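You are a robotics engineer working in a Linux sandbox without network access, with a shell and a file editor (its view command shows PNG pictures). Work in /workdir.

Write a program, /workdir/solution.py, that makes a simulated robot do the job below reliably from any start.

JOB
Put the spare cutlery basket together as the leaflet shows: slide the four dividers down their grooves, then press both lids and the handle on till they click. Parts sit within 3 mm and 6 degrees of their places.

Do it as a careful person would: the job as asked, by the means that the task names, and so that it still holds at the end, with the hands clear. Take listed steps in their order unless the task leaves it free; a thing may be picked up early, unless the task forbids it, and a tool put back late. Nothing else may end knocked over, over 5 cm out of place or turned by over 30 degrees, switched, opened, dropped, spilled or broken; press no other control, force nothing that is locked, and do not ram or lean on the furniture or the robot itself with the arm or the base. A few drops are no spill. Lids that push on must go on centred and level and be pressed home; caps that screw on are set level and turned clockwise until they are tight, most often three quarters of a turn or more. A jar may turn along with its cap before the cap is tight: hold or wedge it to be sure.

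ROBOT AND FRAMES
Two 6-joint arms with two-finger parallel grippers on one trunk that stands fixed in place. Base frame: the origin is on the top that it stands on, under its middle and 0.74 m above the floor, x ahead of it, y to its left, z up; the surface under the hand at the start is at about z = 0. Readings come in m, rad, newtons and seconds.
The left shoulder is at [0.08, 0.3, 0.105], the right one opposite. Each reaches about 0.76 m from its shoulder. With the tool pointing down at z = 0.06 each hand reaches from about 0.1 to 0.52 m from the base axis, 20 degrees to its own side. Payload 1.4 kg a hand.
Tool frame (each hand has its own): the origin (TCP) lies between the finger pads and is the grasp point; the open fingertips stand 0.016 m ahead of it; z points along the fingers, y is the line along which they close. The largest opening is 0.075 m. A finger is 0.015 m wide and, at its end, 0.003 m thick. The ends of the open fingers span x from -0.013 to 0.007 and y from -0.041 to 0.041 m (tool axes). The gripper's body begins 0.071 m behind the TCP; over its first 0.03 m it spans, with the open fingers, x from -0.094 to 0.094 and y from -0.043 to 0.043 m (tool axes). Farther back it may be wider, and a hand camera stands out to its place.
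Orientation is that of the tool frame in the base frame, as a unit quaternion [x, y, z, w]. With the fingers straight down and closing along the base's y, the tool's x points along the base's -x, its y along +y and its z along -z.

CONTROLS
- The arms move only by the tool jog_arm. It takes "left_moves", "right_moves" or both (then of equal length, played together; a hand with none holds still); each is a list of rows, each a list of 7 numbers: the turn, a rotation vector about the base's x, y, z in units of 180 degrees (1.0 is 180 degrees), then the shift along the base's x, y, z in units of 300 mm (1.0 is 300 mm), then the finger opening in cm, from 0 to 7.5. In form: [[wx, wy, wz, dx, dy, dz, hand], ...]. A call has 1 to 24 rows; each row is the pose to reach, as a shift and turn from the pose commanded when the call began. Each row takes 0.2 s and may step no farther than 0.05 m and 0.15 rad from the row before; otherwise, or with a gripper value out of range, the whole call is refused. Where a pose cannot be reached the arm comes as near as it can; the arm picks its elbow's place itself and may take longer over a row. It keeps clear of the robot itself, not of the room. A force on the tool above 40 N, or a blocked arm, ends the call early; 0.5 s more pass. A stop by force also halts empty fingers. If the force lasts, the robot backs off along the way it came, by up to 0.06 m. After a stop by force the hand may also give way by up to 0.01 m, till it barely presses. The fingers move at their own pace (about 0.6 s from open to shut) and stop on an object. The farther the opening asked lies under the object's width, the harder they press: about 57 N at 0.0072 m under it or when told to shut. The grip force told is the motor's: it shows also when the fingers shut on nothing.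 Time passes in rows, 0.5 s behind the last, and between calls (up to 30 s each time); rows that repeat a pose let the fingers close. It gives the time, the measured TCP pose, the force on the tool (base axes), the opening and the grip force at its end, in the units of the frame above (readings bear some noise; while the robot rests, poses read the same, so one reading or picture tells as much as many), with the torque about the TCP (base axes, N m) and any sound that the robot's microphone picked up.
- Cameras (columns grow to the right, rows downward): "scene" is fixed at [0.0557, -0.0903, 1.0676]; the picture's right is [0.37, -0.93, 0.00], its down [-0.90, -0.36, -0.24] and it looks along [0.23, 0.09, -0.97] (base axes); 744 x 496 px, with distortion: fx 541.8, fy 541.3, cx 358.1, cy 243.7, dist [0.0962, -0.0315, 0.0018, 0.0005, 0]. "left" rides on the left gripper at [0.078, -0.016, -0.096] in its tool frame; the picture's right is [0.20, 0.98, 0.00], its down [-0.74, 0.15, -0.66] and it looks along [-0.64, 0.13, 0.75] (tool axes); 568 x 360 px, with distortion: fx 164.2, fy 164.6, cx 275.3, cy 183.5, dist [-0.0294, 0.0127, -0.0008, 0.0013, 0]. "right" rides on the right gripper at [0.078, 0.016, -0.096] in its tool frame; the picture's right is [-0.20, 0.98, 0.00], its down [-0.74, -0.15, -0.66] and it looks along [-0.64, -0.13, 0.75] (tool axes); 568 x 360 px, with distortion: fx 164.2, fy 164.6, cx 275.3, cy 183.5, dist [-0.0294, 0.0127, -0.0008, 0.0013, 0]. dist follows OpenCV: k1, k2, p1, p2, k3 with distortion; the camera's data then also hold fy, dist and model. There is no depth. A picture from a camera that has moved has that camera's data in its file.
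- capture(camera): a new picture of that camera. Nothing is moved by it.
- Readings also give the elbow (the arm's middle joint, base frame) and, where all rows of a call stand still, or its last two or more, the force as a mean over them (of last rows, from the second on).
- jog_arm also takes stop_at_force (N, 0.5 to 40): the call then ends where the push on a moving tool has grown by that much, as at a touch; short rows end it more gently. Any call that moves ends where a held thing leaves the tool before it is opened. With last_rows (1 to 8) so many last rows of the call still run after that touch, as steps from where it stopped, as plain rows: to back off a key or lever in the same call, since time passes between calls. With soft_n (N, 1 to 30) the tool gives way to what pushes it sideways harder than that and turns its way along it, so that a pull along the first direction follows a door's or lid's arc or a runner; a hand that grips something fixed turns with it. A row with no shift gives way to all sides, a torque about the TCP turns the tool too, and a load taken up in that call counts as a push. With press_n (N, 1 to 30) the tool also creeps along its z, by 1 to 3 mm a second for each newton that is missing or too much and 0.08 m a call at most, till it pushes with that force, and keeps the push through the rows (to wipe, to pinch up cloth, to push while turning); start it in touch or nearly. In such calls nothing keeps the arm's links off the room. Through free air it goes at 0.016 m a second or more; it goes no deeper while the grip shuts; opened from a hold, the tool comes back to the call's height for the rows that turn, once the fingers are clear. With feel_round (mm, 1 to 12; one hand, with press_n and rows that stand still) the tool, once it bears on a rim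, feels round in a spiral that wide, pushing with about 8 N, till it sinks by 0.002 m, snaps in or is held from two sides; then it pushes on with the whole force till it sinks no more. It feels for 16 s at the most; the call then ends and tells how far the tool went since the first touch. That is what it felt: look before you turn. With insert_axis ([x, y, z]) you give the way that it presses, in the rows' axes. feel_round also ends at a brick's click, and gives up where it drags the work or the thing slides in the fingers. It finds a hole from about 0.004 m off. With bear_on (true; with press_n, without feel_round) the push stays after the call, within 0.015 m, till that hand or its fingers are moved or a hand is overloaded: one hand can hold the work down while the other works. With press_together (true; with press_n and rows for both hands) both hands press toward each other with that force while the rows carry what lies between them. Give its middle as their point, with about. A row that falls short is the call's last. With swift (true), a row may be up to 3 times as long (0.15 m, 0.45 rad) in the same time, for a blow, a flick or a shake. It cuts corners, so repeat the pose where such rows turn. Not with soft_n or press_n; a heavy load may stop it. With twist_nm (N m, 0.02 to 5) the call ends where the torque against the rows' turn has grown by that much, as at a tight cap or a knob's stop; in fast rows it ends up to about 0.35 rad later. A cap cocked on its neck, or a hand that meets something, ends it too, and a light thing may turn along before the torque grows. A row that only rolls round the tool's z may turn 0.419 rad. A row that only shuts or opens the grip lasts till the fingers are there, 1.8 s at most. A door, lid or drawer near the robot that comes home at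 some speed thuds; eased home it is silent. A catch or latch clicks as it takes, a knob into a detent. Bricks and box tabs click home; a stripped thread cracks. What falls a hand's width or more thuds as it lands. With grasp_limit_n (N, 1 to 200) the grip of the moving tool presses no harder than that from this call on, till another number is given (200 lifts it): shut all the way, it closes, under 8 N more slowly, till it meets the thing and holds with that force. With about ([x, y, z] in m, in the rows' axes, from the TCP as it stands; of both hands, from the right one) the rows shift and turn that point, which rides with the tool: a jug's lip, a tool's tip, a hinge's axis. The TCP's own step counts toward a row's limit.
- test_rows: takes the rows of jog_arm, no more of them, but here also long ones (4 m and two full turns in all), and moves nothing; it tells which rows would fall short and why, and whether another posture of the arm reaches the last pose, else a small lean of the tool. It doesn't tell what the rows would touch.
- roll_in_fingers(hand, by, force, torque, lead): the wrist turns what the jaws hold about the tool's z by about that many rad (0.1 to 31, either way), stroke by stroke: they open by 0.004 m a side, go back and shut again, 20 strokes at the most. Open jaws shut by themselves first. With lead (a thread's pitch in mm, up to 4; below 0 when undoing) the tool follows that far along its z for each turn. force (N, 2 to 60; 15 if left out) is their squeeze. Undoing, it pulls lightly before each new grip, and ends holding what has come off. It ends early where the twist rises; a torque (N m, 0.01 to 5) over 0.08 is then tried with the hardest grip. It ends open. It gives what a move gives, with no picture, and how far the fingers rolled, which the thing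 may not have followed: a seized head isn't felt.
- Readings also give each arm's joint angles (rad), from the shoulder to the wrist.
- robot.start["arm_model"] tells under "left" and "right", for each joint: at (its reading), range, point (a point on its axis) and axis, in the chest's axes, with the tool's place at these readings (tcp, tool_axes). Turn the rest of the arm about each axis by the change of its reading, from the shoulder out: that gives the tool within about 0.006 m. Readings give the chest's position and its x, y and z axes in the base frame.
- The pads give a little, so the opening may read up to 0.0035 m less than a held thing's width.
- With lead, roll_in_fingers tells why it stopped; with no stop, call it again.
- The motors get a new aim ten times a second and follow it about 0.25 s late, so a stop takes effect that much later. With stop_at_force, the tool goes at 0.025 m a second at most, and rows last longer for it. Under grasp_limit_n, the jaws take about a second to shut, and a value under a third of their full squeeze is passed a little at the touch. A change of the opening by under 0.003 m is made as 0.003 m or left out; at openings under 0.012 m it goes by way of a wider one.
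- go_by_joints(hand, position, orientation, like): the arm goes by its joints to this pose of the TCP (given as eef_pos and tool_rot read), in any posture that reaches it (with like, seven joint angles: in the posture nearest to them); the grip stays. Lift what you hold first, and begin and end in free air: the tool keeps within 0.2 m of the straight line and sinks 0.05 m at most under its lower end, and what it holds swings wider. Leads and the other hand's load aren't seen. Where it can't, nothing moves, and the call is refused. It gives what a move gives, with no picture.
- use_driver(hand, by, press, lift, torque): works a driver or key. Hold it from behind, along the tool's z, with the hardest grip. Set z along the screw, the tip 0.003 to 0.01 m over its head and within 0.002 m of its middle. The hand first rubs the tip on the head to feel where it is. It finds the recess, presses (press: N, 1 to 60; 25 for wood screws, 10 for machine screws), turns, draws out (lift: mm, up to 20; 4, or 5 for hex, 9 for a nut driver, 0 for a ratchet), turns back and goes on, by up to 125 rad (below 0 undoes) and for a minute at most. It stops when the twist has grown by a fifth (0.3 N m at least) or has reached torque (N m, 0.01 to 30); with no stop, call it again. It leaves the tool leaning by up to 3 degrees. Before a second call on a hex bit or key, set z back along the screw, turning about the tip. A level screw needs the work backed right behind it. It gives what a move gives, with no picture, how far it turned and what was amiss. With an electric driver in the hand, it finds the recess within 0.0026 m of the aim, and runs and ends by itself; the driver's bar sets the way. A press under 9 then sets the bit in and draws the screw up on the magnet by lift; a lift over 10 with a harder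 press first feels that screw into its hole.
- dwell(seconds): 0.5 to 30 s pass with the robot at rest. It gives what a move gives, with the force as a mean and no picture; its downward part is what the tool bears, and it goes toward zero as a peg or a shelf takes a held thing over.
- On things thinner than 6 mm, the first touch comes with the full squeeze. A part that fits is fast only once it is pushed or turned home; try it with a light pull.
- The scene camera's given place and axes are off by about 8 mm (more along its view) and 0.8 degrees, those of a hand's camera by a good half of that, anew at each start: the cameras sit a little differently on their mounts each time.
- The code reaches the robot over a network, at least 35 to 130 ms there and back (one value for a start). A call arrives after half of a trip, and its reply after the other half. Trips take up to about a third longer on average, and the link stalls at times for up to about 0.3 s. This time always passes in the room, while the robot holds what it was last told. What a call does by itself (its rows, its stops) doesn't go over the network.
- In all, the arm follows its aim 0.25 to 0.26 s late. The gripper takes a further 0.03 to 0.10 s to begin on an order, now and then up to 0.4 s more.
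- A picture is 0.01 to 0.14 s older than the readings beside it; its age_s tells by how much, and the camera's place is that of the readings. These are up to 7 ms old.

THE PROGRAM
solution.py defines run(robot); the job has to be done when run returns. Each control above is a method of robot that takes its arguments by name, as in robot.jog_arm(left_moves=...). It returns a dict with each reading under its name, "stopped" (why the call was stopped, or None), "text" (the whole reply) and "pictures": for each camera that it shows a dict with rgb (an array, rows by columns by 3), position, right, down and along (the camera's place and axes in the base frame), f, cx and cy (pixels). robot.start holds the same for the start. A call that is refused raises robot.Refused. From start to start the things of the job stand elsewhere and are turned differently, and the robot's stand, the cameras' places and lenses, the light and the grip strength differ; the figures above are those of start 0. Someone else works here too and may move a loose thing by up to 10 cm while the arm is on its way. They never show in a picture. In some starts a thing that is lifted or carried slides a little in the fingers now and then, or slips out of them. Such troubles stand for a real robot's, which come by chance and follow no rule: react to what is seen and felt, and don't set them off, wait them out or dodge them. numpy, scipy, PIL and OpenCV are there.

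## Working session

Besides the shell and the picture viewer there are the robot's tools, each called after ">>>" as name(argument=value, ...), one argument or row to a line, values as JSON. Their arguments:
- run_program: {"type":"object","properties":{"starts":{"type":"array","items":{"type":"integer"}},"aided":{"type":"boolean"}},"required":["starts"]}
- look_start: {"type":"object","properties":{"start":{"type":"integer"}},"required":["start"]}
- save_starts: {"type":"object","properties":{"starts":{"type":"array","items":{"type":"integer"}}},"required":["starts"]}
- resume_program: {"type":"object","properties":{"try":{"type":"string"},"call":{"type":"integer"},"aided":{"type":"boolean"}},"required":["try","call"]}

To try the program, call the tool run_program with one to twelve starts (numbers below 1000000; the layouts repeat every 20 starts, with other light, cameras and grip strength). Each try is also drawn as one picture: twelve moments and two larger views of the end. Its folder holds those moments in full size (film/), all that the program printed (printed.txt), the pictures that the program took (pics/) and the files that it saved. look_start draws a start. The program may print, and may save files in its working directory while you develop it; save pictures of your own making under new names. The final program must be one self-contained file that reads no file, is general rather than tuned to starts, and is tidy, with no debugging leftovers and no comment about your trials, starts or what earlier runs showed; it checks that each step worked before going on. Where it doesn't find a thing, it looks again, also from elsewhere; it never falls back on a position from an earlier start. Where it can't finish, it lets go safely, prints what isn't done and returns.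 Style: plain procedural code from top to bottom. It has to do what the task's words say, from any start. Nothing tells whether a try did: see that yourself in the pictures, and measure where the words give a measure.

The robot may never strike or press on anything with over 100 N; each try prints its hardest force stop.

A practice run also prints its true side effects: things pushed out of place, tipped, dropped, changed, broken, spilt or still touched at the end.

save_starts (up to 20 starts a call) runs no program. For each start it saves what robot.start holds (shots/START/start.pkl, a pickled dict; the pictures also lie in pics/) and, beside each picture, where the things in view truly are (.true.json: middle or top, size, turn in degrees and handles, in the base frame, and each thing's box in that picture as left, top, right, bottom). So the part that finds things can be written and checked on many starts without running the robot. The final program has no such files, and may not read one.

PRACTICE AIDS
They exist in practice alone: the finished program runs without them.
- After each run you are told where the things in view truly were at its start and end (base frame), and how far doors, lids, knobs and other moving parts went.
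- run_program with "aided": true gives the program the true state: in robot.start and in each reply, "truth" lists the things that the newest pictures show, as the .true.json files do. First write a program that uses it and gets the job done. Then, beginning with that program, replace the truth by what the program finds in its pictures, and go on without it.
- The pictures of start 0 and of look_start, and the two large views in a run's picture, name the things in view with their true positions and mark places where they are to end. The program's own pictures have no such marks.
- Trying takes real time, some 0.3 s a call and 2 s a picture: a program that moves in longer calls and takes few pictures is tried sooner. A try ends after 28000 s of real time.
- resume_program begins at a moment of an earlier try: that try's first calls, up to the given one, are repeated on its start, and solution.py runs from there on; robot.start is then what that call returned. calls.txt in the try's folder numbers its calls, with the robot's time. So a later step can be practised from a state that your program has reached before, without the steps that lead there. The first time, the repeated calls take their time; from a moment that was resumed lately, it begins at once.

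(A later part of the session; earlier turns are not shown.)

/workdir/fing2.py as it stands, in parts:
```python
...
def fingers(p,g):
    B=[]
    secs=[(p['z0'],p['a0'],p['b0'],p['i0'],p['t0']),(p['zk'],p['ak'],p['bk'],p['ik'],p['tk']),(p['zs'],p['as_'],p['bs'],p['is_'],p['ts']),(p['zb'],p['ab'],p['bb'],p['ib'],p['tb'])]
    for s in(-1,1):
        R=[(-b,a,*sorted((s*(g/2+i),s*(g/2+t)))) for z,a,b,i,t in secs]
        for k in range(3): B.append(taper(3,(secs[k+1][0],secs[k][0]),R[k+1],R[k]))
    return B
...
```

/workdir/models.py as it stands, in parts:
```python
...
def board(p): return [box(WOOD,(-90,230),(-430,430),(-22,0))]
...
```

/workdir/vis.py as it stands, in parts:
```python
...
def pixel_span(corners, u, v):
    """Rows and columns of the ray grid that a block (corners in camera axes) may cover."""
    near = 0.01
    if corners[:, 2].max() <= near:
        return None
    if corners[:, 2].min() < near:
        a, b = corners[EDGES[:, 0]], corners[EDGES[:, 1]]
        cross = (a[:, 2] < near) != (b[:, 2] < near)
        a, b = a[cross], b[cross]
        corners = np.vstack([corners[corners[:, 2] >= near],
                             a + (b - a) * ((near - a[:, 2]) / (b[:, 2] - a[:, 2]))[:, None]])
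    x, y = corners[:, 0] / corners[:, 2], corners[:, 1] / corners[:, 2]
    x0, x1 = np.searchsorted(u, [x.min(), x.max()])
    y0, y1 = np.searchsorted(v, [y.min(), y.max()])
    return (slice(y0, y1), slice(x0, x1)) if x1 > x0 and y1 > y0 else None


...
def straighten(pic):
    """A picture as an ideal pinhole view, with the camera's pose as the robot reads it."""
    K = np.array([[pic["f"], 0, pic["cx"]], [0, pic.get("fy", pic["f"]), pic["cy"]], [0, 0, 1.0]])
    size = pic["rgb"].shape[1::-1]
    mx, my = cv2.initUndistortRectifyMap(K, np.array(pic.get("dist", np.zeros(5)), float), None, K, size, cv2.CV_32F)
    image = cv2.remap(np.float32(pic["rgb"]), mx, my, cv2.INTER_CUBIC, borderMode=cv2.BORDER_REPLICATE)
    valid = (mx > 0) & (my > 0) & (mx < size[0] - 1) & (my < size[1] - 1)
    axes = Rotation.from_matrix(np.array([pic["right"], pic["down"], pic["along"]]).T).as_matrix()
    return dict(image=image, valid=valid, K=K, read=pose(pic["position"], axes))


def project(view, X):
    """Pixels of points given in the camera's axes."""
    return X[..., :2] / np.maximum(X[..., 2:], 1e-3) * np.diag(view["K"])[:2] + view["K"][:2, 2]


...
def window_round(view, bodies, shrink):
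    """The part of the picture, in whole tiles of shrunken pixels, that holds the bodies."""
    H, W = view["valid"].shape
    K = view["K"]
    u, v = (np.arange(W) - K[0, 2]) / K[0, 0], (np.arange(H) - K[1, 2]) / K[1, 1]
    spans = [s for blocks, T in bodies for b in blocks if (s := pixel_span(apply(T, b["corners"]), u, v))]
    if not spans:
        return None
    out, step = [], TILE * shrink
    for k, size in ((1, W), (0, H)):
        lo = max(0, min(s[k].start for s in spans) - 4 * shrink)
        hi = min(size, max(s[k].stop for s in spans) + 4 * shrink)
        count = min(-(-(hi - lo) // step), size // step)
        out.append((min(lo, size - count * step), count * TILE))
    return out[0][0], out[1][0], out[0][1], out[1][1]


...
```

```bash
cd /workdir && mkdir -p src && cat > src/a_shapes.py <<'E'
import cv2
import numpy as np
from scipy.spatial.transform import Rotation

np.seterr(divide="ignore", invalid="ignore")
RANDOM = np.random.default_rng(0)
MM, DEG = 0.001, np.pi / 180
HANDS = ("left", "right")


# ---------------------------------------------------------------- poses

def pose(p=(0, 0, 0), rot=None):
    T = np.eye(4)
    T[:3, 3] = p
    if rot is not None:
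        T[:3, :3] = rot
    return T


def turn(w):
    return Rotation.from_rotvec(w).as_matrix()


def rotvec(R):
    return Rotation.from_matrix(R).as_rotvec()


def at(x=0, y=0, z=0, yaw=0, pitch=0, roll=0):
    """A pose from millimetres and degrees about z, y and x."""
    return pose(np.array([x, y, z]) * MM, Rotation.from_euler("ZYX", [yaw, pitch, roll], degrees=True).as_matrix())


def inv(T):
    return pose(-T[:3, :3].T @ T[:3, 3], T[:3, :3].T)


def nudge(T, d):
    """T shifted by d[:3] and turned by d[3:], both in its own axes."""
    return T @ pose(d[:3], turn(d[3:]))


def offset(A, B):
    """The nudge that takes pose A to pose B."""
    D = inv(A) @ B
    return np.r_[D[:3, 3], rotvec(D[:3, :3])]


def apply(T, X):
    return np.asarray(X, float) @ T[:3, :3].T + T[:3, 3]


def adjoint(T):
    R = T[:3, :3]
    return np.block([[R, np.cross(T[:3, 3], R.T).T], [np.zeros((3, 3)), R]])


def spread(shift, angle):
    """The covariance of a nudge, from deviations in millimetres and degrees."""
    return np.diag(np.r_[np.broadcast_to(shift, 3) * MM, np.broadcast_to(angle, 3) * DEG] ** 2)


# ---------------------------------------------------------------- the shapes of the kit (mm)

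GREY, TEAL, BLACK, WOOD, WHITE, SLATE, GREEN, TABLE = range(1, 9)
COLOURS = np.float32([(190, 175, 160), (130, 121, 115), (22, 36, 28), (28, 20, 10), (200, 165, 115),
                      (215, 203, 193), (105, 100, 98), (47, 72, 65), (205, 192, 178)])


def box(stuff, x, y, z, holes=None, cuts=()):
    """A block. holes: (axis, edges, edges) of a lattice through it; cuts: (normal, point) of bevels."""
    lo, hi = np.sort(np.array([x, y, z], float), axis=1).T * MM
    corners = np.array([[(lo, hi)[(n >> k) & 1][k] for k in range(3)] for n in range(8)])
    if holes:
        holes = (holes[0], np.float32(holes[1]) * MM, np.float32(holes[2]) * MM)
    cuts = [(np.array(n) / np.linalg.norm(n), np.array(p) * MM) for n, p in cuts]
    return dict(stuff=stuff, lo=lo, hi=hi, corners=corners, holes=holes, cuts=cuts)


def taper(stuff, z, one, other):
    """A block that goes from one rectangle (x0, x1, y0, y1) at z[0] to another at z[1]."""
    both, cuts = np.array([one, other], float), []
    for k in range(4):
        normal, point = np.zeros(3), np.array([0, 0, z[0]], float)
        normal[k // 2], normal[2], point[k // 2] = 1, (one[k] - other[k]) / (z[1] - z[0]), one[k]
        cuts.append((normal if k % 2 else -normal, point))
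    return box(stuff, (both[:, 0].min(), both[:, 1].max()), (both[:, 2].min(), both[:, 3].max()), z, cuts=cuts)


def lattice(first, last, count, bar):
    """Edges of `count` holes between two limits, parted by bars."""
    lines = np.linspace(first, last, count + 1)
    return np.r_[first, np.ravel(lines[1:-1, None] + [-bar / 2, bar / 2]), last]


def shell_shape():
    rows, columns = lattice(12, 82, 4, 2.1), lattice(-97, 97, 15, 2)
    blocks = [box(GREY, (-2, 2), (-102, 102), (0, 90), (0, columns, lattice(9, 85, 4, 2.1))),
              box(GREY, (-53, 53), (-102, 102), (3.8, 4),
                  (2, lattice(-54.1, 54.1, 15, 3.05), lattice(-103.4, 103.4, 29, 3.05)))]
    for s in (-1, 1):
        blocks += [box(GREY, (s * 56, s * 53), (-105, 105), (0, 90), (0, columns, rows)),
                   box(GREY, (-53, 53), (s * 105, s * 102), (0, 90), (1, lattice(-45, 45, 7, 2), rows)),
                   box(GREY, (-11.5, 11.5), (s * 105, s * 122), (63.6, 90),
                       (2, [-8.35, 8.35], sorted([s * 108.2, s * 118.8])))]
        blocks += [box(TEAL, x, (y + e * 2.5, y + e * 5.6), (4, 82), cuts=[((0, -e * 6, 2.1), (0, y + e * 2.5, 76))])
                   for x in ((s * 2, s * 7), (s * 48, s * 53)) for y in (-36, 36) for e in (-1, 1)]
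    return blocks


def board_shape():
    blocks = []
    for s in (-1, 1):
        blocks.append(box(BLACK, (-64.4, 64.4), (s * 105.5, s * 113.4), (0, 13.8)))
        blocks += [box(BLACK, (e * 56.5, e * 64.4), (s * 75.3, s * 105.5), (0, 13.8)) for e in (-1, 1)]
        blocks += [box(BLACK, (22.4, 77.6), (y + s * 2.3, y + s * 9.4), (0, 21.6)) for y in (200, 255, 310, 365)]
        blocks.append(box(BLACK, (127.1, 162.9), (240 + s * 99.3, 240 + s * 127.5), (0, 15.5)))
    return blocks + [box(WOOD, (-90, 230), (-430, 430), (-22, 0))]


def divider_shape():
    return [box(WHITE, (-24.9, 24.9), (-2, 2), (0, 78), (1, lattice(-18.6, 18.6, 4, 1.55), lattice(8.4, 71.5, 5, 1.6))),
            box(WHITE, (-14.1, 14.1), (-2.05, 2.05), (60.6, 71.5))]


def lid_shape():
    return [box(SLATE, (-27.2, 27.2), (-102.8, 102.8), (6.7, 11.7),
                (2, lattice(-22.8, 22.8, 2, 3.9), lattice(-99, 99, 13, 3.9))),
            box(SLATE, (-3, 3), (-16.1, 16.1), (11.7, 25.5))] + [
            box(BLACK, (-24, 24), (s * 92.3, s * 101.6), (0, 6.7)) for s in (-1, 1)]


def handle_shape():
    blocks = [box(GREEN, (-8.5, 8.5), (s * 107.85, s * 118.95), (0, 87.9)) for s in (-1, 1)]
    ys = np.linspace(-113.4, 113.4, 11)
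    zs = 100 - 13.8 * (ys / 113.4) ** 2
    for y0, y1, z0, z1 in zip(ys, ys[1:], zs, zs[1:]):
        up = np.array([0, z0 - z1, y1 - y0])
        blocks.append(box(GREEN, (-9, 9), (y0, y1), (min(z0, z1) - 11, max(z0, z1) + 1),
                          cuts=[(up, (0, y0, z0)), (-up, (0, y0, z0 - 9.7))]))
    return blocks


# A finger from its tip back: z, its edge towards the camera, its far edge and its thickness.
FINGER = np.array([(15, 7.3, -3.9, 2.65), (0, 8.3, -17, 4.4), (-13, 8.4, -25.1, 6.7), (-32, 9.6, -38.9, 13.2),
                   (-50, 8.9, -43.2, 21.5), (-64, 10, -45, 24)])


def hand_shape(opening):
    blocks = [box(BLACK, (-45, 12), (-62, 62), (-200, -62)), box(BLACK, (12, 100), (-30, 30), (-125, -78))]
    for s in (-1, 1):
        cuts = [(far, near, *sorted([s * opening / 2, s * (opening / 2 + thick)])) for z, near, far, thick in FINGER]
        blocks += [taper(BLACK, FINGER[k:k + 2, 0], cuts[k], cuts[k + 1]) for k in range(len(FINGER) - 1)]
    return blocks


DIVIDERS = ["divider 1", "divider 2", "divider 3", "divider 4"]
LIDS = ["lid 1", "lid 2"]
PARTS = DIVIDERS + LIDS + ["handle"]
SHAPES = {"shell": shell_shape(), "board": board_shape(), "handle": handle_shape(),
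          **dict.fromkeys(DIVIDERS, divider_shape()), **dict.fromkeys(LIDS, lid_shape())}
# Where the kit's board keeps the parts, seen from the middle of the shell's foot.
STORED = dict(zip(PARTS, [at(50, y) for y in (365, 310, 255, 200)] + [at(35, -280), at(125, -280), at(145, 240)]))

E
cat > src/b_see.py <<'E'

# ---------------------------------------------------------------- drawing the shapes and matching them to a picture

TILE = 14
EDGES = np.array([(n, n | k) for n in range(8) for k in (1, 2, 4) if not n & k])


def pixel_span(corners, u, v):
    """Rows and columns of the ray grid that a block (corners in camera axes) may cover."""
    near = 0.01
    if corners[:, 2].max() <= near:
        return None
    if corners[:, 2].min() < near:
        a, b = corners[EDGES[:, 0]], corners[EDGES[:, 1]]
        cross = (a[:, 2] < near) != (b[:, 2] < near)
        a, b = a[cross], b[cross]
        corners = np.vstack([corners[corners[:, 2] >= near],
                             a + (b - a) * ((near - a[:, 2]) / (b[:, 2] - a[:, 2]))[:, None]])
    x, y = corners[:, 0] / corners[:, 2], corners[:, 1] / corners[:, 2]
    x0, x1 = np.searchsorted(u, [x.min(), x.max()])
    y0, y1 = np.searchsorted(v, [y.min(), y.max()])
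    return (slice(y0, y1), slice(x0, x1)) if x1 > x0 and y1 > y0 else None


def render(u, v, bodies):
    """Ray-casts bodies [(blocks, pose in the camera)]: kind of face, depth and body number for each ray."""
    depth = np.full((len(v), len(u)), 9, np.float32)
    label = np.zeros(depth.shape, np.uint8)
    owner = np.full(depth.shape, -1, np.int8)
    for number, (blocks, T) in enumerate(bodies):
        R = np.float32(T[:3, :3].T)
        eye = np.float32(-R @ T[:3, 3])
        for b in blocks:
            span = pixel_span(apply(T, b["corners"]), u, v)
            if span is None:
                continue
            ray = [R[k, 0] * u[None, span[1]] + (R[k, 1] * v[span[0], None] + R[k, 2] + np.float32(1e-7))
                   for k in range(3)]
            ends = [(np.float32(b["lo"][k] - eye[k]) / ray[k], np.float32(b["hi"][k] - eye[k]) / ray[k])
                    for k in range(3)]
            enter = [np.minimum(*e) for e in ends]
            t = np.maximum(np.maximum(enter[0], enter[1]), enter[2])
            leave = np.minimum(np.minimum(np.maximum(*ends[0]), np.maximum(*ends[1])), np.maximum(*ends[2]))
            hit = (t < leave) & (t > 0) & (t < depth[span])
            if not hit.any():
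                continue
            t, leave, ray = t[hit], leave[hit], np.array([r[hit] for r in ray])
            axis = np.where(t == enter[1][hit], 1, 2 * (t == enter[2][hit]))
            if b["holes"]:
                inside, walls = axis == b["holes"][0], []
                across = [k for k in range(3) if k != b["holes"][0]]
                for k, edges in zip(across, b["holes"][1:]):
                    cell = np.searchsorted(edges, eye[k] + t * ray[k])
                    inside &= cell % 2 == 1
                    walls.append((edges.take(cell - (ray[k] < 0), mode="clip") - eye[k]) / ray[k])
                t = np.where(inside, np.minimum(*walls), t)
                axis = np.where(inside, np.where(walls[0] < walls[1], *across), axis)
            face = 2 * axis + (np.take_along_axis(ray, axis[None], 0)[0] < 0)
            for normal, point in b["cuts"]:
                slope = np.float32(normal) @ ray
                cut = np.float32(normal @ (point - eye)) / slope
                main = np.argmax(np.abs(normal))
                face = np.where((slope < 0) & (cut > t), 2 * main + (normal[main] > 0), face)
                t = np.where(slope < 0, np.maximum(t, cut), t)
                leave = np.where(slope > 0, np.minimum(leave, cut), leave)
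            seen = (t < leave) & (t < depth[span][hit])
            hit[hit] = seen
            depth[span][hit] = t[seen]
            label[span][hit] = 6 * b["stuff"] + face[seen]
            owner[span][hit] = number
    return label, depth, owner


def straighten(pic):
    """A picture as an ideal pinhole view, with the camera's pose as the robot reads it."""
    K = np.array([[pic["f"], 0, pic["cx"]], [0, pic.get("fy", pic["f"]), pic["cy"]], [0, 0, 1.0]])
    size = pic["rgb"].shape[1::-1]
    mx, my = cv2.initUndistortRectifyMap(K, np.array(pic.get("dist", np.zeros(5)), float), None, K, size, cv2.CV_32F)
    image = cv2.remap(np.float32(pic["rgb"]), mx, my, cv2.INTER_CUBIC, borderMode=cv2.BORDER_REPLICATE)
    valid = (mx > 0) & (my > 0) & (mx < size[0] - 1) & (my < size[1] - 1)
    axes = Rotation.from_matrix(np.array([pic["right"], pic["down"], pic["along"]]).T).as_matrix()
    return dict(image=np.clip(image, 0, 255), valid=valid, K=K, read=pose(pic["position"], axes))


def project(view, X):
    """Pixels of points given in the camera's axes."""
    return X[..., :2] / np.maximum(X[..., 2:], 1e-3) * np.diag(view["K"])[:2] + view["K"][:2, 2]


def ray_grid(view, window=None, shrink=1, fine=1):
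    """Ray slopes for a window (left, top, columns, rows) of shrunken pixels, `fine` rays across each."""
    window = window or (0, 0, *view["valid"].shape[::-1])
    K = view["K"]
    return [np.float32((window[k] - 0.5 + (np.arange(window[k + 2] * fine) + 0.5) * shrink / fine - K[k, 2]) / K[k, k])
            for k in (0, 1)]


def window_round(view, bodies, shrink):
    """The part of the picture, in whole tiles of shrunken pixels, that holds the bodies."""
    u, v = ray_grid(view)
    spans = [s for blocks, T in bodies for b in blocks if (s := pixel_span(apply(T, b["corners"]), u, v))]
    if not spans:
        return None
    out, step = [], TILE * shrink
    for k, size in ((1, len(u)), (0, len(v))):
        lo = max(0, min(s[k].start for s in spans) - 4 * shrink)
        hi = min(size, max(s[k].stop for s in spans) + 4 * shrink)
        count = min(-(-(hi - lo) // step), size // step)
        out.append((min(lo, size - count * step), count * TILE))
    return out[0][0], out[1][0], out[0][1], out[1][1]


def shrunk(image, window, shrink):
    x0, y0, w, h = window
    return cv2.resize(np.float32(image[y0:y0 + h * shrink, x0:x0 + w * shrink]), (w, h), interpolation=cv2.INTER_AREA)


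def coverage(view, window, shrink, bodies):
    """How much of each pixel each kind of face covers; the kinds; each pixel's point and body."""
    fine, size = max(2, shrink), window[2:]
    label, depth, owner = render(*ray_grid(view, window, shrink, fine), bodies)
    kinds = np.nonzero(np.bincount(label.ravel()))[0]
    cover = np.stack([cv2.resize(cv2.compare(label, int(n), cv2.CMP_EQ), size, interpolation=cv2.INTER_AREA)
                      for n in kinds], -1)
    cover = cv2.GaussianBlur(np.float32(cover) / 255, (0, 0), 0.85).reshape(cover.shape)
    # An edge moves with the nearer of the two surfaces that meet at it; the bare board yields to what is on it.
    key = np.float32(np.floor(depth * 1e4) * 32 + owner + 1 + 2 ** 20 * (label // 6 == WOOD))
    key = cv2.erode(key, np.ones((2 * fine + 1, 2 * fine + 1), np.uint8))[fine // 2::fine, fine // 2::fine] % 2 ** 20
    u, v = ray_grid(view, window, shrink)
    rays = np.stack(np.broadcast_arrays(u[None], v[:, None], np.float32(1)), -1)
    return cover, kinds, rays * np.maximum(key // 32 * 1e-4, 0.01)[..., None], np.int8(key % 32 - 1)


def tiles(a):
    h, w = a.shape[0] // TILE, a.shape[1] // TILE
    return a.reshape(h, TILE, w, TILE, -1).swapaxes(1, 2).reshape(h * w, TILE * TILE, -1)


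def slopes(a):
    return [tiles(cv2.Sobel(a, -1, *d, ksize=1, scale=0.5).reshape(a.shape)) for d in ((1, 0), (0, 1))]


def compare(view, bodies, wanted, shrink):
    """Compares a picture with the drawn bodies, each tile having its own colours for the kinds of face.
    For each wanted body in sight: the normal equations of its nudge, how well its edges agree, their amount."""
    window = window_round(view, [bodies[n] for n in wanted], shrink)
    if window is None:
        return {}
    image = cv2.GaussianBlur(shrunk(view["image"], window, shrink), (0, 0), 0.5 if shrink == 1 else 0.8)
    cover, kinds, points, owner = coverage(view, window, shrink, bodies)
    valid = (shrunk(view["valid"], window, shrink) > 0.9)
    edgy = tiles((cover.max(2) < 0.9) & valid)
    busy = (edgy & np.isin(tiles(owner), wanted)).sum((1, 2)) > 6
    if not busy.any():
        return {}
    real, steps = [s[busy] for s in slopes(image)], [s[busy] for s in slopes(cover)]
    valid, image, points, owner, cover = (tiles(a)[busy] for a in (valid, image, points, owner, cover))
    edgy, cover, image = edgy[busy], cover * valid, image * valid
    gram, moment = cover.swapaxes(1, 2) @ cover, cover.swapaxes(1, 2) @ image
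    eye = np.eye(len(kinds), dtype=np.float32)
    usual = np.linalg.solve(gram.sum(0) + eye, moment.sum(0) + COLOURS[kinds // 6])
    stiff = 0.3 if shrink == 1 else 2.0
    solver = np.linalg.inv(gram + stiff * eye)
    colours = solver @ (moment + stiff * usual)
    rest = image - cover @ colours
    square = (rest ** 2).mean(2, keepdims=True)
    weight = valid / np.sqrt(square.sum(1, keepdims=True) / valid.sum(1, keepdims=True) + 6 + square / 3)
    drawn = [s @ colours for s in steps]
    found = {}
    for n in wanted:
        mine = (owner == n) & valid
        amount = (mine & edgy).sum((1, 2))
        t = amount > 6
        if not t.any():
            continue
        T, X, mine = np.float32(bodies[n][1]), points[t], mine[t]
        moves = np.stack([np.broadcast_to(T[:3, k], X.shape) for k in range(3)]
                         + [np.cross(T[:3, k], X - T[:3, 3]) for k in range(3)], -1)
        z = X[..., 2:, None]
        flow = (moves[..., :2, :] - X[..., :2, None] / z * moves[..., 2:, :]) / z * np.float32(view["K"][0, 0] / shrink)
        jac = -sum((drawn[k][t] * mine)[..., None] * flow[..., k:k + 1, :] for k in (0, 1))
        flat = jac.reshape(len(jac), TILE * TILE, -1)
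        jac = (flat - cover[t] @ (solver[t] @ (cover[t].swapaxes(1, 2) @ flat))).reshape(jac.shape)
        jac = np.float64((jac * weight[t][..., None]).reshape(-1, 6))
        both, one, other = (sum((a[t] * b[t] * mine).sum((1, 2)) for a, b in zip(p, q))
                            for p, q in ((real, drawn), (real, real), (drawn, drawn)))
        agreement = np.average(both / np.sqrt(one * other + 1e-3), weights=amount[t])
        found[n] = jac.T @ jac, jac.T @ (rest[t] * weight[t]).ravel(), agreement, amount.sum() * shrink
    return found


def tint(rgb):
    """Brightness and two hues; a change of light shifts each of them alike all over."""
    return np.log(rgb + 20) @ np.float32([[0.33, 1.5, -2], [0.33, 0, 4], [0.33, -1.5, -2]])


def hunt(view, bodies, wanted, cov, shrink, tries=400):
    """Tries random nudges of the first wanted body, the others riding along. Gives the best one and its score."""
    window = window_round(view, [bodies[n] for n in wanted], shrink)
    if window is None:
        return np.zeros(6), -1
    cover, kinds, points, owner = coverage(view, window, shrink, bodies)
    expected = tint(cover @ COLOURS[kinds // 6])
    # Sample the wanted bodies and the ground just round them, leaving out the bare board.
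    mine = np.isin(owner, wanted) & (cover[..., kinds // 6 != WOOD].sum(2) > 0.3)
    ring = cv2.dilate(np.uint8(mine), np.ones((5, 5), np.uint8)) > 0
    nearest = cv2.erode(np.where(mine, points[..., 2], 9), np.ones((5, 5), np.uint8))
    points = points * np.where(mine, 1, nearest / points[..., 2])[..., None]
    pick = np.flatnonzero(ring & (shrunk(view["valid"], window, shrink) > 0.5))
    if len(pick) < 30:
        return np.zeros(6), -1
    pick = RANDOM.permutation(pick)[:500]
    T = bodies[wanted[0]][1]
    X, expected = apply(inv(T), points.reshape(-1, 3)[pick]), expected.reshape(-1, 3)[pick]
    seen = np.dstack([tint(cv2.GaussianBlur(view["image"], (0, 0), 0.8 * shrink)), np.float32(view["valid"])])
    root = np.linalg.cholesky(cov + 1e-12 * np.eye(6))
    draws = RANDOM.normal(size=(3 * tries, 6))
    draws[0] = 0
    for _ in range(8):
        d = draws @ root.T
        moved = X @ (T[:3, :3] @ turn(d[:, 3:])).swapaxes(1, 2) + apply(T, d[:, :3])[:, None]
        got = cv2.remap(seen, np.float32(project(view, moved)), None, cv2.INTER_LINEAR)
        use = np.float32(got[..., 3:] > 0.99)
        count = use.sum(1, keepdims=True) + 1e-3
        a, b = ((c - (c * use).sum(1, keepdims=True) / count) * use for c in (got[..., :3], expected))
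        score = 2 * (a * b).sum((1, 2)) / ((a * a + b * b).sum((1, 2)) + 1e-3)
        score = score * np.minimum(1, count.ravel() / (0.7 * len(pick))) - 0.002 * (draws ** 2).sum(1)
        order = np.argsort(-score)[:25]
        best, top = draws[order], score[order[0]]
        a, b, c = (best[RANDOM.integers(len(best), size=tries)] for _ in range(3))
        draws = np.vstack([best, a + 0.5 * (b - c) + 0.03 * RANDOM.normal(size=(tries, 6))])
    return root @ best[0], top


def find_mount(views, nominal):
    """The camera's true pose on its hand, from the outlines of the dark open fingers."""
    def outline(X, view, opening):
        """Pixels along the outlines, and the directions that lead off the fingers."""
        ends, steps = [], np.linspace(0.1, 0.9, 5)[:, None, None]
        z, near, far, thick = FINGER[:5].T
        for s in (-1, 1):
            outer, inner = np.c_[near, s * (opening / 2 + thick), z], np.c_[far, np.full(5, s * opening / 2), z]
            ends += [(outer[k], outer[k + 1], (0, s, 0)) for k in range(4)]
            ends += [(inner[k], inner[k + 1], (0, -s, 0)) for k in range(4)]
            ends.append((outer[0], (near[0], s * opening / 2, z[0]), (0, 0, 1)))
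        a, b, out = np.array(ends).swapaxes(0, 1)
        a, b, out = (project(view, apply(inv(X), p * MM)) for p in (a, b, a + out))
        normal = (b - a)[:, ::-1] * [1, -1] / np.linalg.norm(b - a, axis=1)[:, None]
        normal *= np.sign((normal * (out - a)).sum(1))[:, None]
        return (a + steps * (b - a)).reshape(-1, 2), np.tile(normal, (len(steps), 1))

    prior, d = np.linalg.inv(spread((4, 4, 7), 0.3)), np.zeros(6)
    for reach in (24, 24, 16, 12, 8, 6, 4, 3, 2, 2):
        H, g = prior.copy(), -prior @ d
        for view, opening in views:
            pixel, normal = outline(nudge(nominal, d), view, opening)
            along = np.arange(-reach - 1, reach + 1.1, 0.25)
            profile = cv2.remap(cv2.GaussianBlur(view["image"].mean(2), (0, 0), 0.5),
                                np.float32(pixel[:, None] + normal[:, None] * along[:, None]), None, cv2.INTER_LINEAR)
            rise = (profile[:, 8:] - profile[:, :-8]) * (profile[:, :-8] < 90)
            miss = along[4:-4][rise.argmax(1)]
            jac = np.array([((outline(nudge(nominal, d + e), view, opening)[0] - pixel) * normal).sum(1) / 1e-4
                            for e in np.eye(6) * 1e-4]).T
            weight = (rise.max(1) > 20) * (pixel[:, 1] < 262) / (0.2 + (reach / 8) ** 2) / (1 + (5 * miss / reach) ** 2)
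            H, g = H + jac.T @ (jac * weight[:, None]), g + jac.T @ (miss * weight)
        d += np.linalg.solve(H, g)
    return nudge(nominal, d)

E
cat > tmount.py <<'E'
exec(open('src/a_shapes.py').read());exec(open('src/b_see.py').read())
import pickle,time
np.set_printoptions(precision=2,suppress=True,linewidth=200)
Xs=pickle.load(open('F3.pkl','rb'))[0]
for s in range(20):
    st=pickle.load(open(f'shots/{s}/start.pkl','rb'))
    for h in HANDS:
        v=straighten(st['pictures'][h]);X0=inv(pose(st[h+'_eef_pos'],Rotation.from_quat(st[h+'_tool_rot']).as_matrix()))@v['read']
        t=time.time();X=find_mount([(v,st[h+'_finger_gap']*1e3)],X0);e=offset(inv(Xs[s,h]),inv(X));d=offset(X0,X)
        print(s,h,d[:3]*1e3,d[3:]/DEG,'tcp diff',e[:3]*1e3,e[3:]/DEG,round(time.time()-t,2))
E
python3 tmount.py
```

```text
0 left [-0.21 -2.69  0.22] [-0.05 -0.08 -0.27] tcp diff [ 0.04 -0.1  -0.25] [ 0.16  0.03 -0.05] 0.13
0 right [-1.52 -4.05  5.39] [0.39 0.35 0.68] tcp diff [-0.18  0.03  0.59] [0.07 0.05 0.22] 0.13
1 left [ 3.13 -3.66  0.87] [ 0.23  0.01 -0.26] tcp diff [-0.05 -0.01  0.05] [ 0.05  0.07 -0.05] 0.13
1 right [2.54 5.55 3.6 ] [-0.35  0.05  0.42] tcp diff [-0.05  0.   -0.01] [-0.05 -0.1  -0.01] 0.12
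2 left [ 2.04 -2.58 -1.6 ] [0.01 0.15 0.04] tcp diff [-0.   -0.03 -0.07] [-0.    0.02 -0.12] 0.13
2 right [-2.07 -0.98  9.91] [-0.15  0.06  0.08] tcp diff [-0.01  0.03 -0.05] [-0.12  0.03  0.01] 0.1
3 left [-0.11 -0.17 -4.93] [ 0.05 -0.03 -0.09] tcp diff [-0.1  -0.01  0.08] [ 0.02 -0.02 -0.07] 0.1
3 right [-2.89 -0.56 10.62] [-0.    0.05 -0.09] tcp diff [-0.03 -0.04  0.12] [-0.11  0.09  0.  ] 0.1
4 left [ 1.93 -2.47  4.96] [ 0.07  0.02 -0.35] tcp diff [-0.09  0.02  0.01] [0.16 0.04 0.16] 0.12
4 right [-1.78 -5.23  1.46] [ 0.33  0.02 -0.02] tcp diff [ 0.1  -0.01 -0.27] [-0.17  0.36 -0.16] 0.1
5 left [-0.27  0.88 -3.19] [-0.05  0.26 -0.16] tcp diff [-0.05 -0.03  0.01] [ 0.03  0.11 -0.11] 0.1
5 right [ 4.58  1.91 -2.78] [-0.31  0.06 -0.13] tcp diff [ 0.01  0.   -0.02] [-0.08  0.09 -0.06] 0.09
6 left [ 0.9   2.1  -6.87] [-0.17 -0.2  -0.22] tcp diff [-0.01 -0.   -0.06] [ 0.06 -0.13 -0.03] 0.11
6 right [ 2.11  3.05 -4.6 ] [0.1  0.2  0.29] tcp diff [ 0.07 -0.   -0.49] [-0.09 -0.09 -0.14] 0.09
7 left [ 0.54 -6.67 12.07] [ 0.09 -0.17  0.06] tcp diff [ 0.01 -0.05 -0.02] [0.18 0.01 0.09] 0.09
7 right [-0.52 -0.8   0.39] [0.08 0.25 0.34] tcp diff [-0.04  0.03 -0.17] [-0.2  -0.03  0.02] 0.1
8 left [ 5.09 -4.48 11.04] [0.35 0.33 0.02] tcp diff [ 0.1  -0.08 -0.29] [ 0.12  0.22 -0.1 ] 0.1
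8 right [-0.5   1.37  7.8 ] [ 0.11  0.1  -0.01] tcp diff [-0.02  0.07 -0.22] [-0.1  -0.08 -0.05] 0.11
9 left [ 2.71  1.15 -7.32] [ 0.    0.14 -0.48] tcp diff [-0.06 -0.03  0.04] [-0.02 -0.06 -0.14] 0.11
9 right [-7.08 -0.09 -6.82] [-0.19  0.15  0.1 ] tcp diff [ 0.02 -0.01 -0.18] [-0.11 -0.18 -0.07] 0.09
10 left [0.12 1.34 6.02] [-0.1  -0.02 -0.19] tcp diff [-0.14  0.01  0.25] [ 0.08  0.07 -0.06] 0.1
10 right [-1.23  0.43  9.49] [-0.21  0.28  0.29] tcp diff [ 0.03 -0.05 -0.22] [-0.13 -0.09 -0.19] 0.1
11 left [-1.86  2.66 -7.44] [-0.03 -0.05 -0.45] tcp diff [-0.04 -0.07 -0.09] [-0.08 -0.15 -0.12] 0.1
11 right [-1.33 -3.01  3.48] [0.43 0.01 0.18] tcp diff [ 0.02  0.08 -0.12] [-0.03  0.07  0.1 ] 0.09
12 left [ 1.69 -3.43  3.3 ] [ 0.14  0.11 -0.02] tcp diff [ 0.03 -0.06 -0.06] [-0.02  0.07 -0.1 ] 0.12
12 right [ 2.37  0.68 -6.41] [0.16 0.3  0.22] tcp diff [ 0.12 -0.04 -0.41] [-0.27  0.04 -0.15] 0.11
13 left [ 0.87 -5.29  5.96] [ 0.2   0.06 -0.08] tcp diff [-0.04  0.04  0.21] [ 0.06  0.2  -0.02] 0.1
13 right [-1.2  -0.54  1.12] [0.19 0.19 0.47] tcp diff [-0.03  0.08  0.18] [-0.12  0.04  0.09] 0.09
14 left [ 2.61 -5.8   7.39] [-0.07 -0.06 -0.13] tcp diff [-0.13  0.01  0.17] [ 0.01 -0.03 -0.01] 0.09
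14 right [-1.06  0.39 -8.74] [0.06 0.02 0.21] tcp diff [ 0.15  0.01 -0.33] [-0.1  -0.06 -0.04] 0.1
15 left [ 3.84 -1.14 -5.17] [0.23 0.08 0.07] tcp diff [-0.01 -0.02 -0.02] [ 0.17  0.06 -0.  ] 0.09
15 right [-1.93  5.95 -7.42] [-0.07  0.12  0.24] tcp diff [ 0.12  0.1  -0.62] [-0.15 -0.12  0.02] 0.09
16 left [5.38 4.42 2.15] [-0.17 -0.03 -0.11] tcp diff [-0.06 -0.06 -0.02] [ 0.1  -0.13 -0.06] 0.1
16 right [ 0.15 -1.11  6.98] [-0.11  0.32  0.42] tcp diff [-0.05  0.02  0.02] [-0.1  -0.04 -0.01] 0.09
17 left [1.11 1.94 5.86] [ 0.01 -0.11 -0.38] tcp diff [-0.01 -0.02 -0.  ] [0.12 0.09 0.08] 0.14
17 right [ 7.12 -0.25  6.24] [0.14 0.14 0.28] tcp diff [-0.01 -0.02  0.1 ] [-0.05  0.13 -0.03] 0.14
18 left [ 1.64  0.08 -0.64] [-0.27 -0.04 -0.21] tcp diff [ 0.06 -0.09 -0.3 ] [0.28 0.04 0.04] 0.14
18 right [ 0.62 -6.56 -6.21] [-0.07  0.22  0.08] tcp diff [ 0.   -0.04 -0.2 ] [-0.09 -0.12 -0.01] 0.14
19 left [-0.6  -2.34 -6.63] [-0.01 -0.2  -0.44] tcp diff [ 0.06 -0.13 -0.46] [ 0.2  -0.12 -0.04] 0.14
19 right [0.05 3.93 3.7 ] [-0.05  0.2   0.31] tcp diff [-0.09 -0.05  0.21] [-0.06 -0.02 -0.08] 0.14
```

```bash
cd /workdir && cat > src/c_belief.py <<'E'

# ---------------------------------------------------------------- the arms

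JOINTS = [0, 1, 3, 4, 5, 6]


def read_tool(reading, hand):
    return pose(reading[hand + "_eef_pos"], Rotation.from_quat(reading[hand + "_tool_rot"]).as_matrix())


def new_arm(start, hand):
    model, chest = start["arm_model"][hand], np.array(start["chest position"])
    axes = np.array(model["axis"])[JOINTS]
    view, tool = straighten(start["pictures"][hand]), read_tool(start, hand)
    arm = dict(zero=np.array(model["at"])[JOINTS], range=np.array(model["range"])[JOINTS],
               points=np.array(model["point"])[JOINTS] + chest, axes=axes / np.linalg.norm(axes, axis=1)[:, None],
               tool=pose(np.array(model["tcp"]) + chest, Rotation.from_matrix(np.array(model["tool_axes"]).T).as_matrix()),
               command=tool, opening=1000 * start[hand + "_finger_gap"], read_mount=inv(tool) @ view["read"])
    arm["mount"] = find_mount([(view, arm["opening"])], arm["read_mount"])
    arm["q"] = arm["q_seen"] = joints_for(arm, tool, arm["zero"])[0]
    return arm


def forward(arm, q):
    """The tool's pose at these joint angles, and its nudge per radian of each joint."""
    T, axes, points = np.eye(4), [], []
    for axis, point, R in zip(arm["axes"], arm["points"], turn(arm["axes"] * (q - arm["zero"])[:, None])):
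        axes.append(T[:3, :3] @ axis)
        points.append(apply(T, point))
        T = T @ pose(point - R @ point, R)
    T = T @ arm["tool"]
    return T, np.hstack([np.cross(axes, T[:3, 3] - points) @ T[:3, :3], axes @ T[:3, :3]]).T


def joints_for(arm, goal, q):
    """Joint angles for a tool pose, and how far they keep from their limits."""
    for _ in range(40):
        T, jac = forward(arm, q)
        miss = offset(T, goal)
        if np.abs(miss).max() < 1e-5:
            return q, np.minimum(q - arm["range"][:, 0], arm["range"][:, 1] - q).min()
        step = np.linalg.solve(jac.T @ jac + 1e-6 * np.eye(6), jac.T @ miss)
        q = q + step * min(1, 0.4 / np.abs(step).max())
    return q, -1


# ---------------------------------------------------------------- what the robot believes (a Kalman filter)
# The unknowns: each arm's joint errors, the shell's pose in the base frame, and the pose of the board
# and of each part on its parent, which is the shell or the hand that holds it.

THINGS = ["shell", "board"] + PARTS
SLOT = {name: slice(6 * k, 6 * k + 6) for k, name in enumerate([*HANDS] + THINGS)}
SIZE = 6 * len(SLOT)
GOOD = 0.55


def new_world(robot):
    w = dict(robot=robot, reading=robot.start, arms={hand: new_arm(robot.start, hand) for hand in HANDS},
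             est={**STORED, "board": at(), "shell": at(280, 0, 22), **dict.fromkeys(HANDS, np.zeros(6))},
             parent=dict.fromkeys(THINGS[1:], "shell"), cov=np.zeros((SIZE, SIZE)), lost=set())
    for hand in HANDS:
        doubt(w, hand, np.eye(6) * (2.2 * DEG) ** 2)
    doubt(w, "shell", spread((0, 0, 1), (0.2, 0.2, 0)))
    doubt(w, "board", spread((0.4, 0.4, 0.05), (0.02, 0.02, 0.1)))
    for name in PARTS:
        doubt(w, name, spread((1, 0.5, 0.1), (0.5, 0.5, 0.5)))
    return w


def doubt(w, name, cov):
    w["cov"][SLOT[name], SLOT[name]] += cov


def shifted(est, dx):
    return {name: x + dx[SLOT[name]] if name in HANDS else nudge(x, dx[SLOT[name]]) for name, x in est.items()}


def frame(w, name, est=None):
    """The pose of a thing or a tool in the base frame, and how it depends on the unknowns."""
    est = est or w["est"]
    jac = np.zeros((6, SIZE))
    if name in HANDS:
        T, jac[:, SLOT[name]] = forward(w["arms"][name], w["arms"][name]["q"] + est[name])
        return T, jac
    T, jac[:, SLOT[name]] = est[name], np.eye(6)
    if name == "shell":
        return T, jac
    above, above_jac = frame(w, w["parent"][name], est)
    return above @ T, jac + adjoint(inv(T)) @ above_jac


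def relative(w, name, to, est=None):
    (A, jac_a), (B, jac_b) = frame(w, to, est), frame(w, name, est)
    T = inv(A) @ B
    return T, jac_b - adjoint(inv(T)) @ jac_a


def where(w, name, to="shell"):
    return relative(w, name, to)[0]


def drift(w):
    """Joint errors change with the posture, and a carried part may shift in the fingers."""
    for hand, arm in w["arms"].items():
        way = np.linalg.norm(arm["q"] - arm["q_seen"])
        arm["q_seen"] = arm["q"]
        if way > 1e-3:
            doubt(w, hand, np.eye(6) * (min(0.08 + 1.2 * way, 0.8) * DEG) ** 2)
            for name in PARTS:
                if w["parent"][name] == hand:
                    doubt(w, name, spread(0.4, 0.6))


def hand_over(w, name, parent, cov):
    """From now on the part rides on another parent."""
    drift(w)
    change = np.eye(SIZE)
    w["est"][name], change[SLOT[name]] = relative(w, name, parent)
    w["parent"][name], w["cov"] = parent, change @ w["cov"] @ change.T
    doubt(w, name, cov)


def in_camera(w, view, est):
    """The things as bodies to draw, and how their poses in the camera depend on the unknowns."""
    camera = inv(w["arms"][view["hand"]]["mount"])
    frames = [relative(w, name, view["hand"], est) for name in THINGS]
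    return ([([] if name in w["lost"] else SHAPES[name], camera @ T) for name, (T, _) in zip(THINGS, frames)],
            [jac for _, jac in frames])


def snap(w, hand):
    """A new picture, with the two hands masked out."""
    view, arm = straighten(w["robot"].capture(camera=hand)["pictures"][hand]), w["arms"][hand]
    view["hand"] = hand
    arm["q"] = joints_for(arm, view["read"] @ inv(arm["read_mount"]), arm["q"])[0]
    drift(w)
    for other in HANDS:
        body = hand_shape(1000 * w["reading"][other + "_finger_gap"]), inv(arm["mount"]) @ where(w, other, hand)
        covered = np.uint8(render(*ray_grid(view), [body])[0])
        view["valid"] &= cv2.dilate(covered, np.ones((5, 5) if other == hand else (9, 9), np.uint8)) == 0
    return view


def rough(w, view, names, shrink, dx):
    """Moves the estimate to where a random search finds these things. Gives the new shift and the score."""
    bodies, jacs = in_camera(w, view, shifted(w["est"], dx))
    wanted = [THINGS.index(name) for name in names]
    jac = jacs[wanted[0]]
    cov = jac @ w["cov"] @ jac.T + spread(0.2, 0.1)
    d, score = hunt(view, bodies, wanted, 1.5 * cov, shrink)
    return dx + w["cov"] @ jac.T @ np.linalg.solve(cov, d), score


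def fine(w, view, names, levels, dx):
    """Fits the things to the picture, starting from the shift dx. Gives the shift, its covariance and the fits."""
    for count, shrink in enumerate(levels):
        bodies, jacs = in_camera(w, view, shifted(w["est"], dx))
        found = compare(view, bodies, [THINGS.index(name) for name in names], shrink)
        H, g, fits = np.zeros((SIZE, SIZE)), np.zeros(SIZE), dict.fromkeys(names, (0, 0))
        for n, (own_H, own_g, agreement, amount) in found.items():
            fits[THINGS[n]] = agreement, amount
            if amount > 150 and agreement > GOOD * count / len(levels):
                soften = 0.05 * np.linalg.inv(np.eye(6) + 0.05 * own_H @ spread(0.1 * shrink, 0.05 * shrink))
                H += jacs[n].T @ soften @ own_H @ jacs[n]
                g += jacs[n].T @ soften @ own_g * 1.4
        cov = np.linalg.solve(np.eye(SIZE) + w["cov"] @ H, w["cov"])
        dx = cov @ (g + H @ dx)
    return dx, (cov + cov.T) / 2, fits


def accept(w, dx, cov):
    w["est"], w["cov"] = shifted(w["est"], dx), cov


def agreement_of(fits, names):
    agreement, amount = np.array([fits.get(name, (0, 0)) for name in names]).T
    return agreement @ amount / (amount.sum() + 50)


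def resting(w):
    return [name for name in THINGS if name not in w["lost"] and w["parent"].get(name) not in HANDS]


def find_kit(w, view):
    """Searches the table in front of the robot for the kit."""
    doubt(w, "shell", spread((45, 45, 0), (0, 0, 12)))
    known, tried = w["est"]["shell"], []
    for x in (200, 280, 360):
        for y in range(-240, 241, 80):
            w["est"]["shell"] = at(x, y, 22)
            dx, score = rough(w, view, resting(w), 4, np.zeros(SIZE))
            tried.append((score, w["est"]["shell"], dx))
    for _, w["est"]["shell"], dx in sorted(tried, key=lambda t: -t[0])[:4]:
        dx = rough(w, view, resting(w), 3, dx)[0]
        dx, cov, fits = fine(w, view, resting(w), (4, 4, 2, 2, 2, 1, 1, 1), dx)
        if agreement_of(fits, ["shell"]) > GOOD + 0.1:
            accept(w, dx, cov)
            return True
    w["est"]["shell"] = known
    return False


def match(w, view, sharp):
    """Brings the belief in line with a picture. Tells how well each thing fits, or None if the kit isn't there."""
    names = [name for name in THINGS if name not in w["lost"]]
    levels = (2, 2, 1, 1, 1) if sharp else (2, 2, 2)
    jac = relative(w, "shell", view["hand"])[1]
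    sure = np.trace((jac @ w["cov"] @ jac.T)[3:, 3:]) < (0.7 * DEG) ** 2
    for search in (False, True)[not sure:]:
        dx = rough(w, view, resting(w), 3, np.zeros(SIZE))[0] if search else np.zeros(SIZE)
        dx, cov, fits = fine(w, view, names, (2,) * search + levels, dx)
        if agreement_of(fits, resting(w)) > GOOD:
            accept(w, dx, cov)
            return fits
    return None

E
cat > toff.py <<'E'
import os; os.environ['OMP_NUM_THREADS']='1';os.environ['OPENBLAS_NUM_THREADS']='1'
for f in 'a_shapes b_see c_belief'.split(): exec(open(f'src/{f}.py').read())
import pickle,time
np.set_printoptions(precision=2,suppress=True,linewidth=220)
log=pickle.load(open('runs/005_start4/log.pkl','rb'))
class Fake:
    start=pickle.load(open('shots/4/start.pkl','rb'))
    def capture(s,camera): return dict(pictures={camera:s.pic})
rb=Fake();w=new_world(rb);first=True
for i,l in enumerate(log):
    if l['h']=='scene' or i<2: continue
    rb.pic=l['pic'];w['reading']=l['r']
    for h in HANDS: w['arms'][h]['q']=joints_for(w['arms'][h],read_tool(l['r'],h),np.array(l['r'][h+'_joint angles'])[JOINTS])[0]
    t=time.time();v=snap(w,l['h']);T0=where(w,l['h'])
    if first:
        if i<6: continue
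        ok=find_kit(w,v);print(i,'kit',ok,w['est']['shell'][:3,3],rotvec(w['est']['shell'][:3,:3])/DEG,time.time()-t);first=not ok;continue
    f=match(w,v,True);d=offset(T0,where(w,l['h']))
    print(i,l['h'],'%.1fs'%(time.time()-t),d[:3]*1e3,d[3:]/DEG,w['est'][l['h']]/DEG,f and ' '.join('%.2f/%d'%x for x in f.values()))
for n in THINGS: print(n,w['est'][n][:3,3]*1e3,rotvec(w['est'][n][:3,:3])/DEG,np.sqrt(np.diag(w['cov'])[SLOT[n]])*[1e3,1e3,1e3,57,57,57])
E
python3 toff.py
```

```text
6 kit True [ 0.24 -0.02  0.02] [ 0.   -0.    1.18] 15.929443120956421
7 left 1.9s [-2.32 -0.58 -0.72] [ 0.19 -0.99 -0.32] [ 0.45 -0.07  0.31  1.42 -1.51 -1.4 ] 0.80/2909 0.81/2330 0.00/0 0.68/1193 0.87/1218 0.87/1022 0.79/49 0.92/397 0.86/1952
8 left 1.9s [2.04 1.53 0.01] [-0.04  0.24 -0.28] [ 0.15 -0.38  0.71  1.54 -1.33 -1.87] 0.78/3940 0.83/2433 0.00/0 0.00/0 0.65/1284 0.89/1380 0.81/77 0.90/500 0.85/1853
9 left 1.8s [-1.    0.5   0.18] [ 0.19 -0.24  0.25] [ 0.13 -0.22  0.51  1.68 -1.59 -1.97] 0.71/3012 0.82/2669 0.00/0 0.00/0 0.86/1861 0.91/1390 0.73/186 0.90/341 0.88/950
10 left 1.7s [1.01 0.47 1.13] [-0.63  0.52 -0.15] [ 0.46  0.01  0.58  1.28 -0.72 -1.44] 0.78/10021 0.81/2211 0.00/0 0.00/0 0.00/0 0.00/0 0.91/157 0.90/454 0.86/1376
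11 left 1.7s [1.33 1.79 1.04] [-0.04  0.39  0.07] [ 0.35  0.17  0.67  1.4  -0.56 -1.83] 0.81/24348 0.73/1327 0.00/0 0.00/0 0.00/0 0.00/0 0.86/353 0.84/327 0.00/0
12 left 1.8s [0.35 0.34 0.68] [0.01 0.11 0.05] [ 0.33  0.28  0.69  1.38 -0.53 -1.92] 0.87/25460 0.69/1303 0.00/0 0.00/0 0.00/0 0.00/0 0.91/548 0.88/376 0.00/0
13 left 2.0s [-0.26 -2.36 -0.67] [-0.03  0.13  0.26] [ 0.74  0.5   0.22  1.76 -0.47 -1.8 ] 0.79/25884 0.72/2314 0.00/0 0.00/0 0.00/0 0.79/680 0.92/521 0.92/153 0.87/1217
14 left 2.4s [ 0.23  0.17 -0.6 ] [0.03 0.12 0.04] [ 0.69  0.49  0.11  1.93 -0.58 -1.86] 0.76/32611 0.86/3479 0.58/427 0.71/1160 0.85/1523 0.90/1942 0.81/386 0.89/2515 0.93/1158
15 left 2.4s [-0.55 -0.04 -0.34] [-0.01 -0.09 -0.09] [ 0.65  0.38  0.19  1.92 -0.51 -1.76] 0.80/33255 0.85/3421 0.61/618 0.76/1169 0.86/1432 0.93/1761 0.87/495 0.89/2818 0.91/1119
16 left 2.1s [1.53 1.45 1.5 ] [-0.45  0.3   0.07] [ 0.61  0.43  0.52  2.11 -0.5  -1.63] 0.76/27301 0.88/3248 0.68/1072 0.70/1248 0.80/1470 0.87/1509 0.00/0 0.89/1995 0.91/1190
17 left 2.2s [ 0.56 -0.64 -0.09] [-0.23  0.04  0.03] [ 0.8   0.87  0.08  2.36 -0.44 -1.52] 0.75/28382 0.89/2902 0.69/862 0.67/936 0.85/1010 0.86/961 0.94/1423 0.93/1988 0.95/844
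18 left 2.7s [-0.05 -0.44 -0.47] [0.07 0.01 0.29] [ 0.9   0.88 -0.03  2.42 -0.47 -1.78] 0.75/29515 0.88/2394 0.88/99 0.71/612 0.78/1334 0.82/930 0.89/2831 0.90/4411 0.92/1243
19 left 2.8s [-1.61 -0.04 -1.84] [ 0.43 -0.37 -0.1 ] [ 0.76  0.64 -0.15  2.19 -0.51 -1.91] 0.84/23752 0.88/3095 0.00/0 0.64/362 0.84/1170 0.91/2343 0.85/982 0.90/4170 0.90/1741
20 left 2.5s [-0.45 -0.94 -0.56] [ 0.47 -0.3  -0.08] [ 0.73  0.3   0.15  1.74 -0.76 -1.93] 0.83/17891 0.87/3124 0.59/1371 0.87/1578 0.93/1653 0.93/1320 0.00/0 0.74/588 0.94/1377
21 left 2.1s [ 3.35 -0.92 -0.55] [0.07 0.12 0.16] [ 1.22 -0.2   0.67  1.89 -0.73 -1.65] 0.81/8923 0.83/3864 0.78/1578 0.87/1320 0.83/1002 0.96/457 0.00/0 0.84/171 0.94/1430
22 right 2.0s [13.82 -2.72  1.31] [-1.91 -0.74  2.84] [-0.27 -0.01  0.23 -0.96 -1.91  0.96] 0.91/466 0.61/1937 0.00/0 0.00/0 0.00/0 0.00/0 0.85/7824 0.84/4948 0.00/0
23 right 1.9s [-0.26  1.02 -0.59] [ 0.14 -0.03 -0.11] [ 0.02  0.05 -0.04 -0.79 -1.74  1.11] 0.84/78 0.59/1889 0.00/0 0.00/0 0.00/0 0.00/0 0.83/10165 0.86/5218 0.00/0
24 right 1.9s [-1.3  -1.23 -0.37] [ 0.1   0.25 -0.08] [ 0.07  1.11 -1.12 -0.52 -1.65  0.83] 0.70/4225 0.65/2502 0.00/0 0.00/0 0.00/0 0.00/0 0.80/6667 0.85/2290 0.00/0
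25 right 2.9s [ 1.89  0.82 -0.62] [0.06 0.12 0.26] [ 0.03  0.77 -0.9  -0.33 -1.53  1.03] 0.76/8619 0.69/2291 0.61/96 0.53/75 0.39/80 0.63/180 0.78/6572 0.83/3764 0.00/0
26 right 2.4s [-1.02  1.09  1.77] [ 0.47 -0.29  0.08] [ 0.2  -0.05  0.13 -1.08 -1.69  1.4 ] 0.86/596 0.73/1570 0.00/0 0.00/0 0.00/0 0.00/0 0.81/6978 0.83/5547 0.00/0
27 right 2.5s [1.92 0.5  0.28] [-0.14  0.06 -0.15] [-0.17 -1.01  1.02 -0.86 -1.68  1.24] 0.89/1276 0.70/1586 0.00/0 0.00/0 0.00/0 0.00/0 0.85/6285 0.88/6595 0.00/0
28 right 2.4s [-1.04  0.23  0.76] [-0.55 -0.12 -0.12] [-0.07 -0.67  0.82 -0.53 -1.94  1.17] 0.76/2276 0.71/2053 0.00/0 0.00/0 0.92/30 0.74/158 0.78/3788 0.81/4514 0.94/250
29 right 2.4s [ 2.35  1.98 -1.69] [0.14 0.45 0.28] [ 0.08 -1.01  0.87  0.   -1.51  1.52] 0.75/9910 0.75/2070 0.68/80 0.80/75 0.77/91 0.79/170 0.69/756 0.79/1698 0.94/249
30 right 2.6s [-0.03  0.59  2.34] [-0.05  0.01 -0.02] [ 0.22 -0.92  1.29 -0.5  -1.54  1.61] 0.73/16112 0.76/2080 0.00/0 0.98/19 0.60/24 0.83/282 0.00/0 0.84/377 0.96/28
31 right 2.1s [0.85 0.2  0.06] [ 0.    0.23 -0.03] [ 0.24 -0.91  1.33 -0.35 -1.42  1.55] 0.76/23755 0.73/1792 0.76/105 0.85/117 0.80/138 0.85/319 0.00/0 0.00/0 0.95/359
32 right 2.8s [-0.45  1.16  0.68] [-0.06  0.19 -0.13] [ 0.34 -0.58  1.03 -0.21 -1.52  1.54] 0.76/31962 0.81/2470 0.87/456 0.71/586 0.80/721 0.90/966 0.83/3405 0.88/4015 0.95/481
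33 right 2.1s [-1.22 -2.14 -2.26] [-0.01 -0.7  -0.17] [-0.24 -0.56  0.55 -0.25 -2.05  0.91] 0.77/10840 0.78/2581 0.82/138 0.80/121 0.64/137 0.81/226 0.86/3117 0.87/6240 0.95/589
shell [239.27 -13.02  22.03] [-0.05  0.12  0.95] [1.54 1.44 0.94 0.17 0.18 0.26]
board [ 0.05  0.19 -0.24] [0.04 0.08 0.01] [0.04 0.04 0.03 0.01 0.01 0.02]
divider 1 [ 49.77 365.13   0.16] [-1.81  0.68 -0.54] [0.18 0.25 0.09 0.21 0.14 0.28]
divider 2 [ 50.13 310.77   0.13] [ 0.29  0.02 -0.  ] [0.12 0.12 0.07 0.08 0.09 0.07]
divider 3 [ 50.05 255.01   0.18] [-0.28  0.08 -0.11] [0.09 0.09 0.06 0.06 0.06 0.06]
divider 4 [ 50.14 200.03   0.09] [-0.19 -0.1  -0.16] [0.08 0.08 0.05 0.06 0.06 0.07]
lid 1 [  35.11 -278.92    0.05] [0.11 0.03 0.1 ] [0.07 0.05 0.06 0.03 0.06 0.03]
lid 2 [ 124.09 -278.97    0.38] [-0.37  0.44 -0.26] [0.08 0.06 0.06 0.03 0.04 0.03]
handle [145.28 240.2    0.1 ] [-0.2  -0.09 -0.07] [0.09 0.07 0.05 0.03 0.05 0.03]
```

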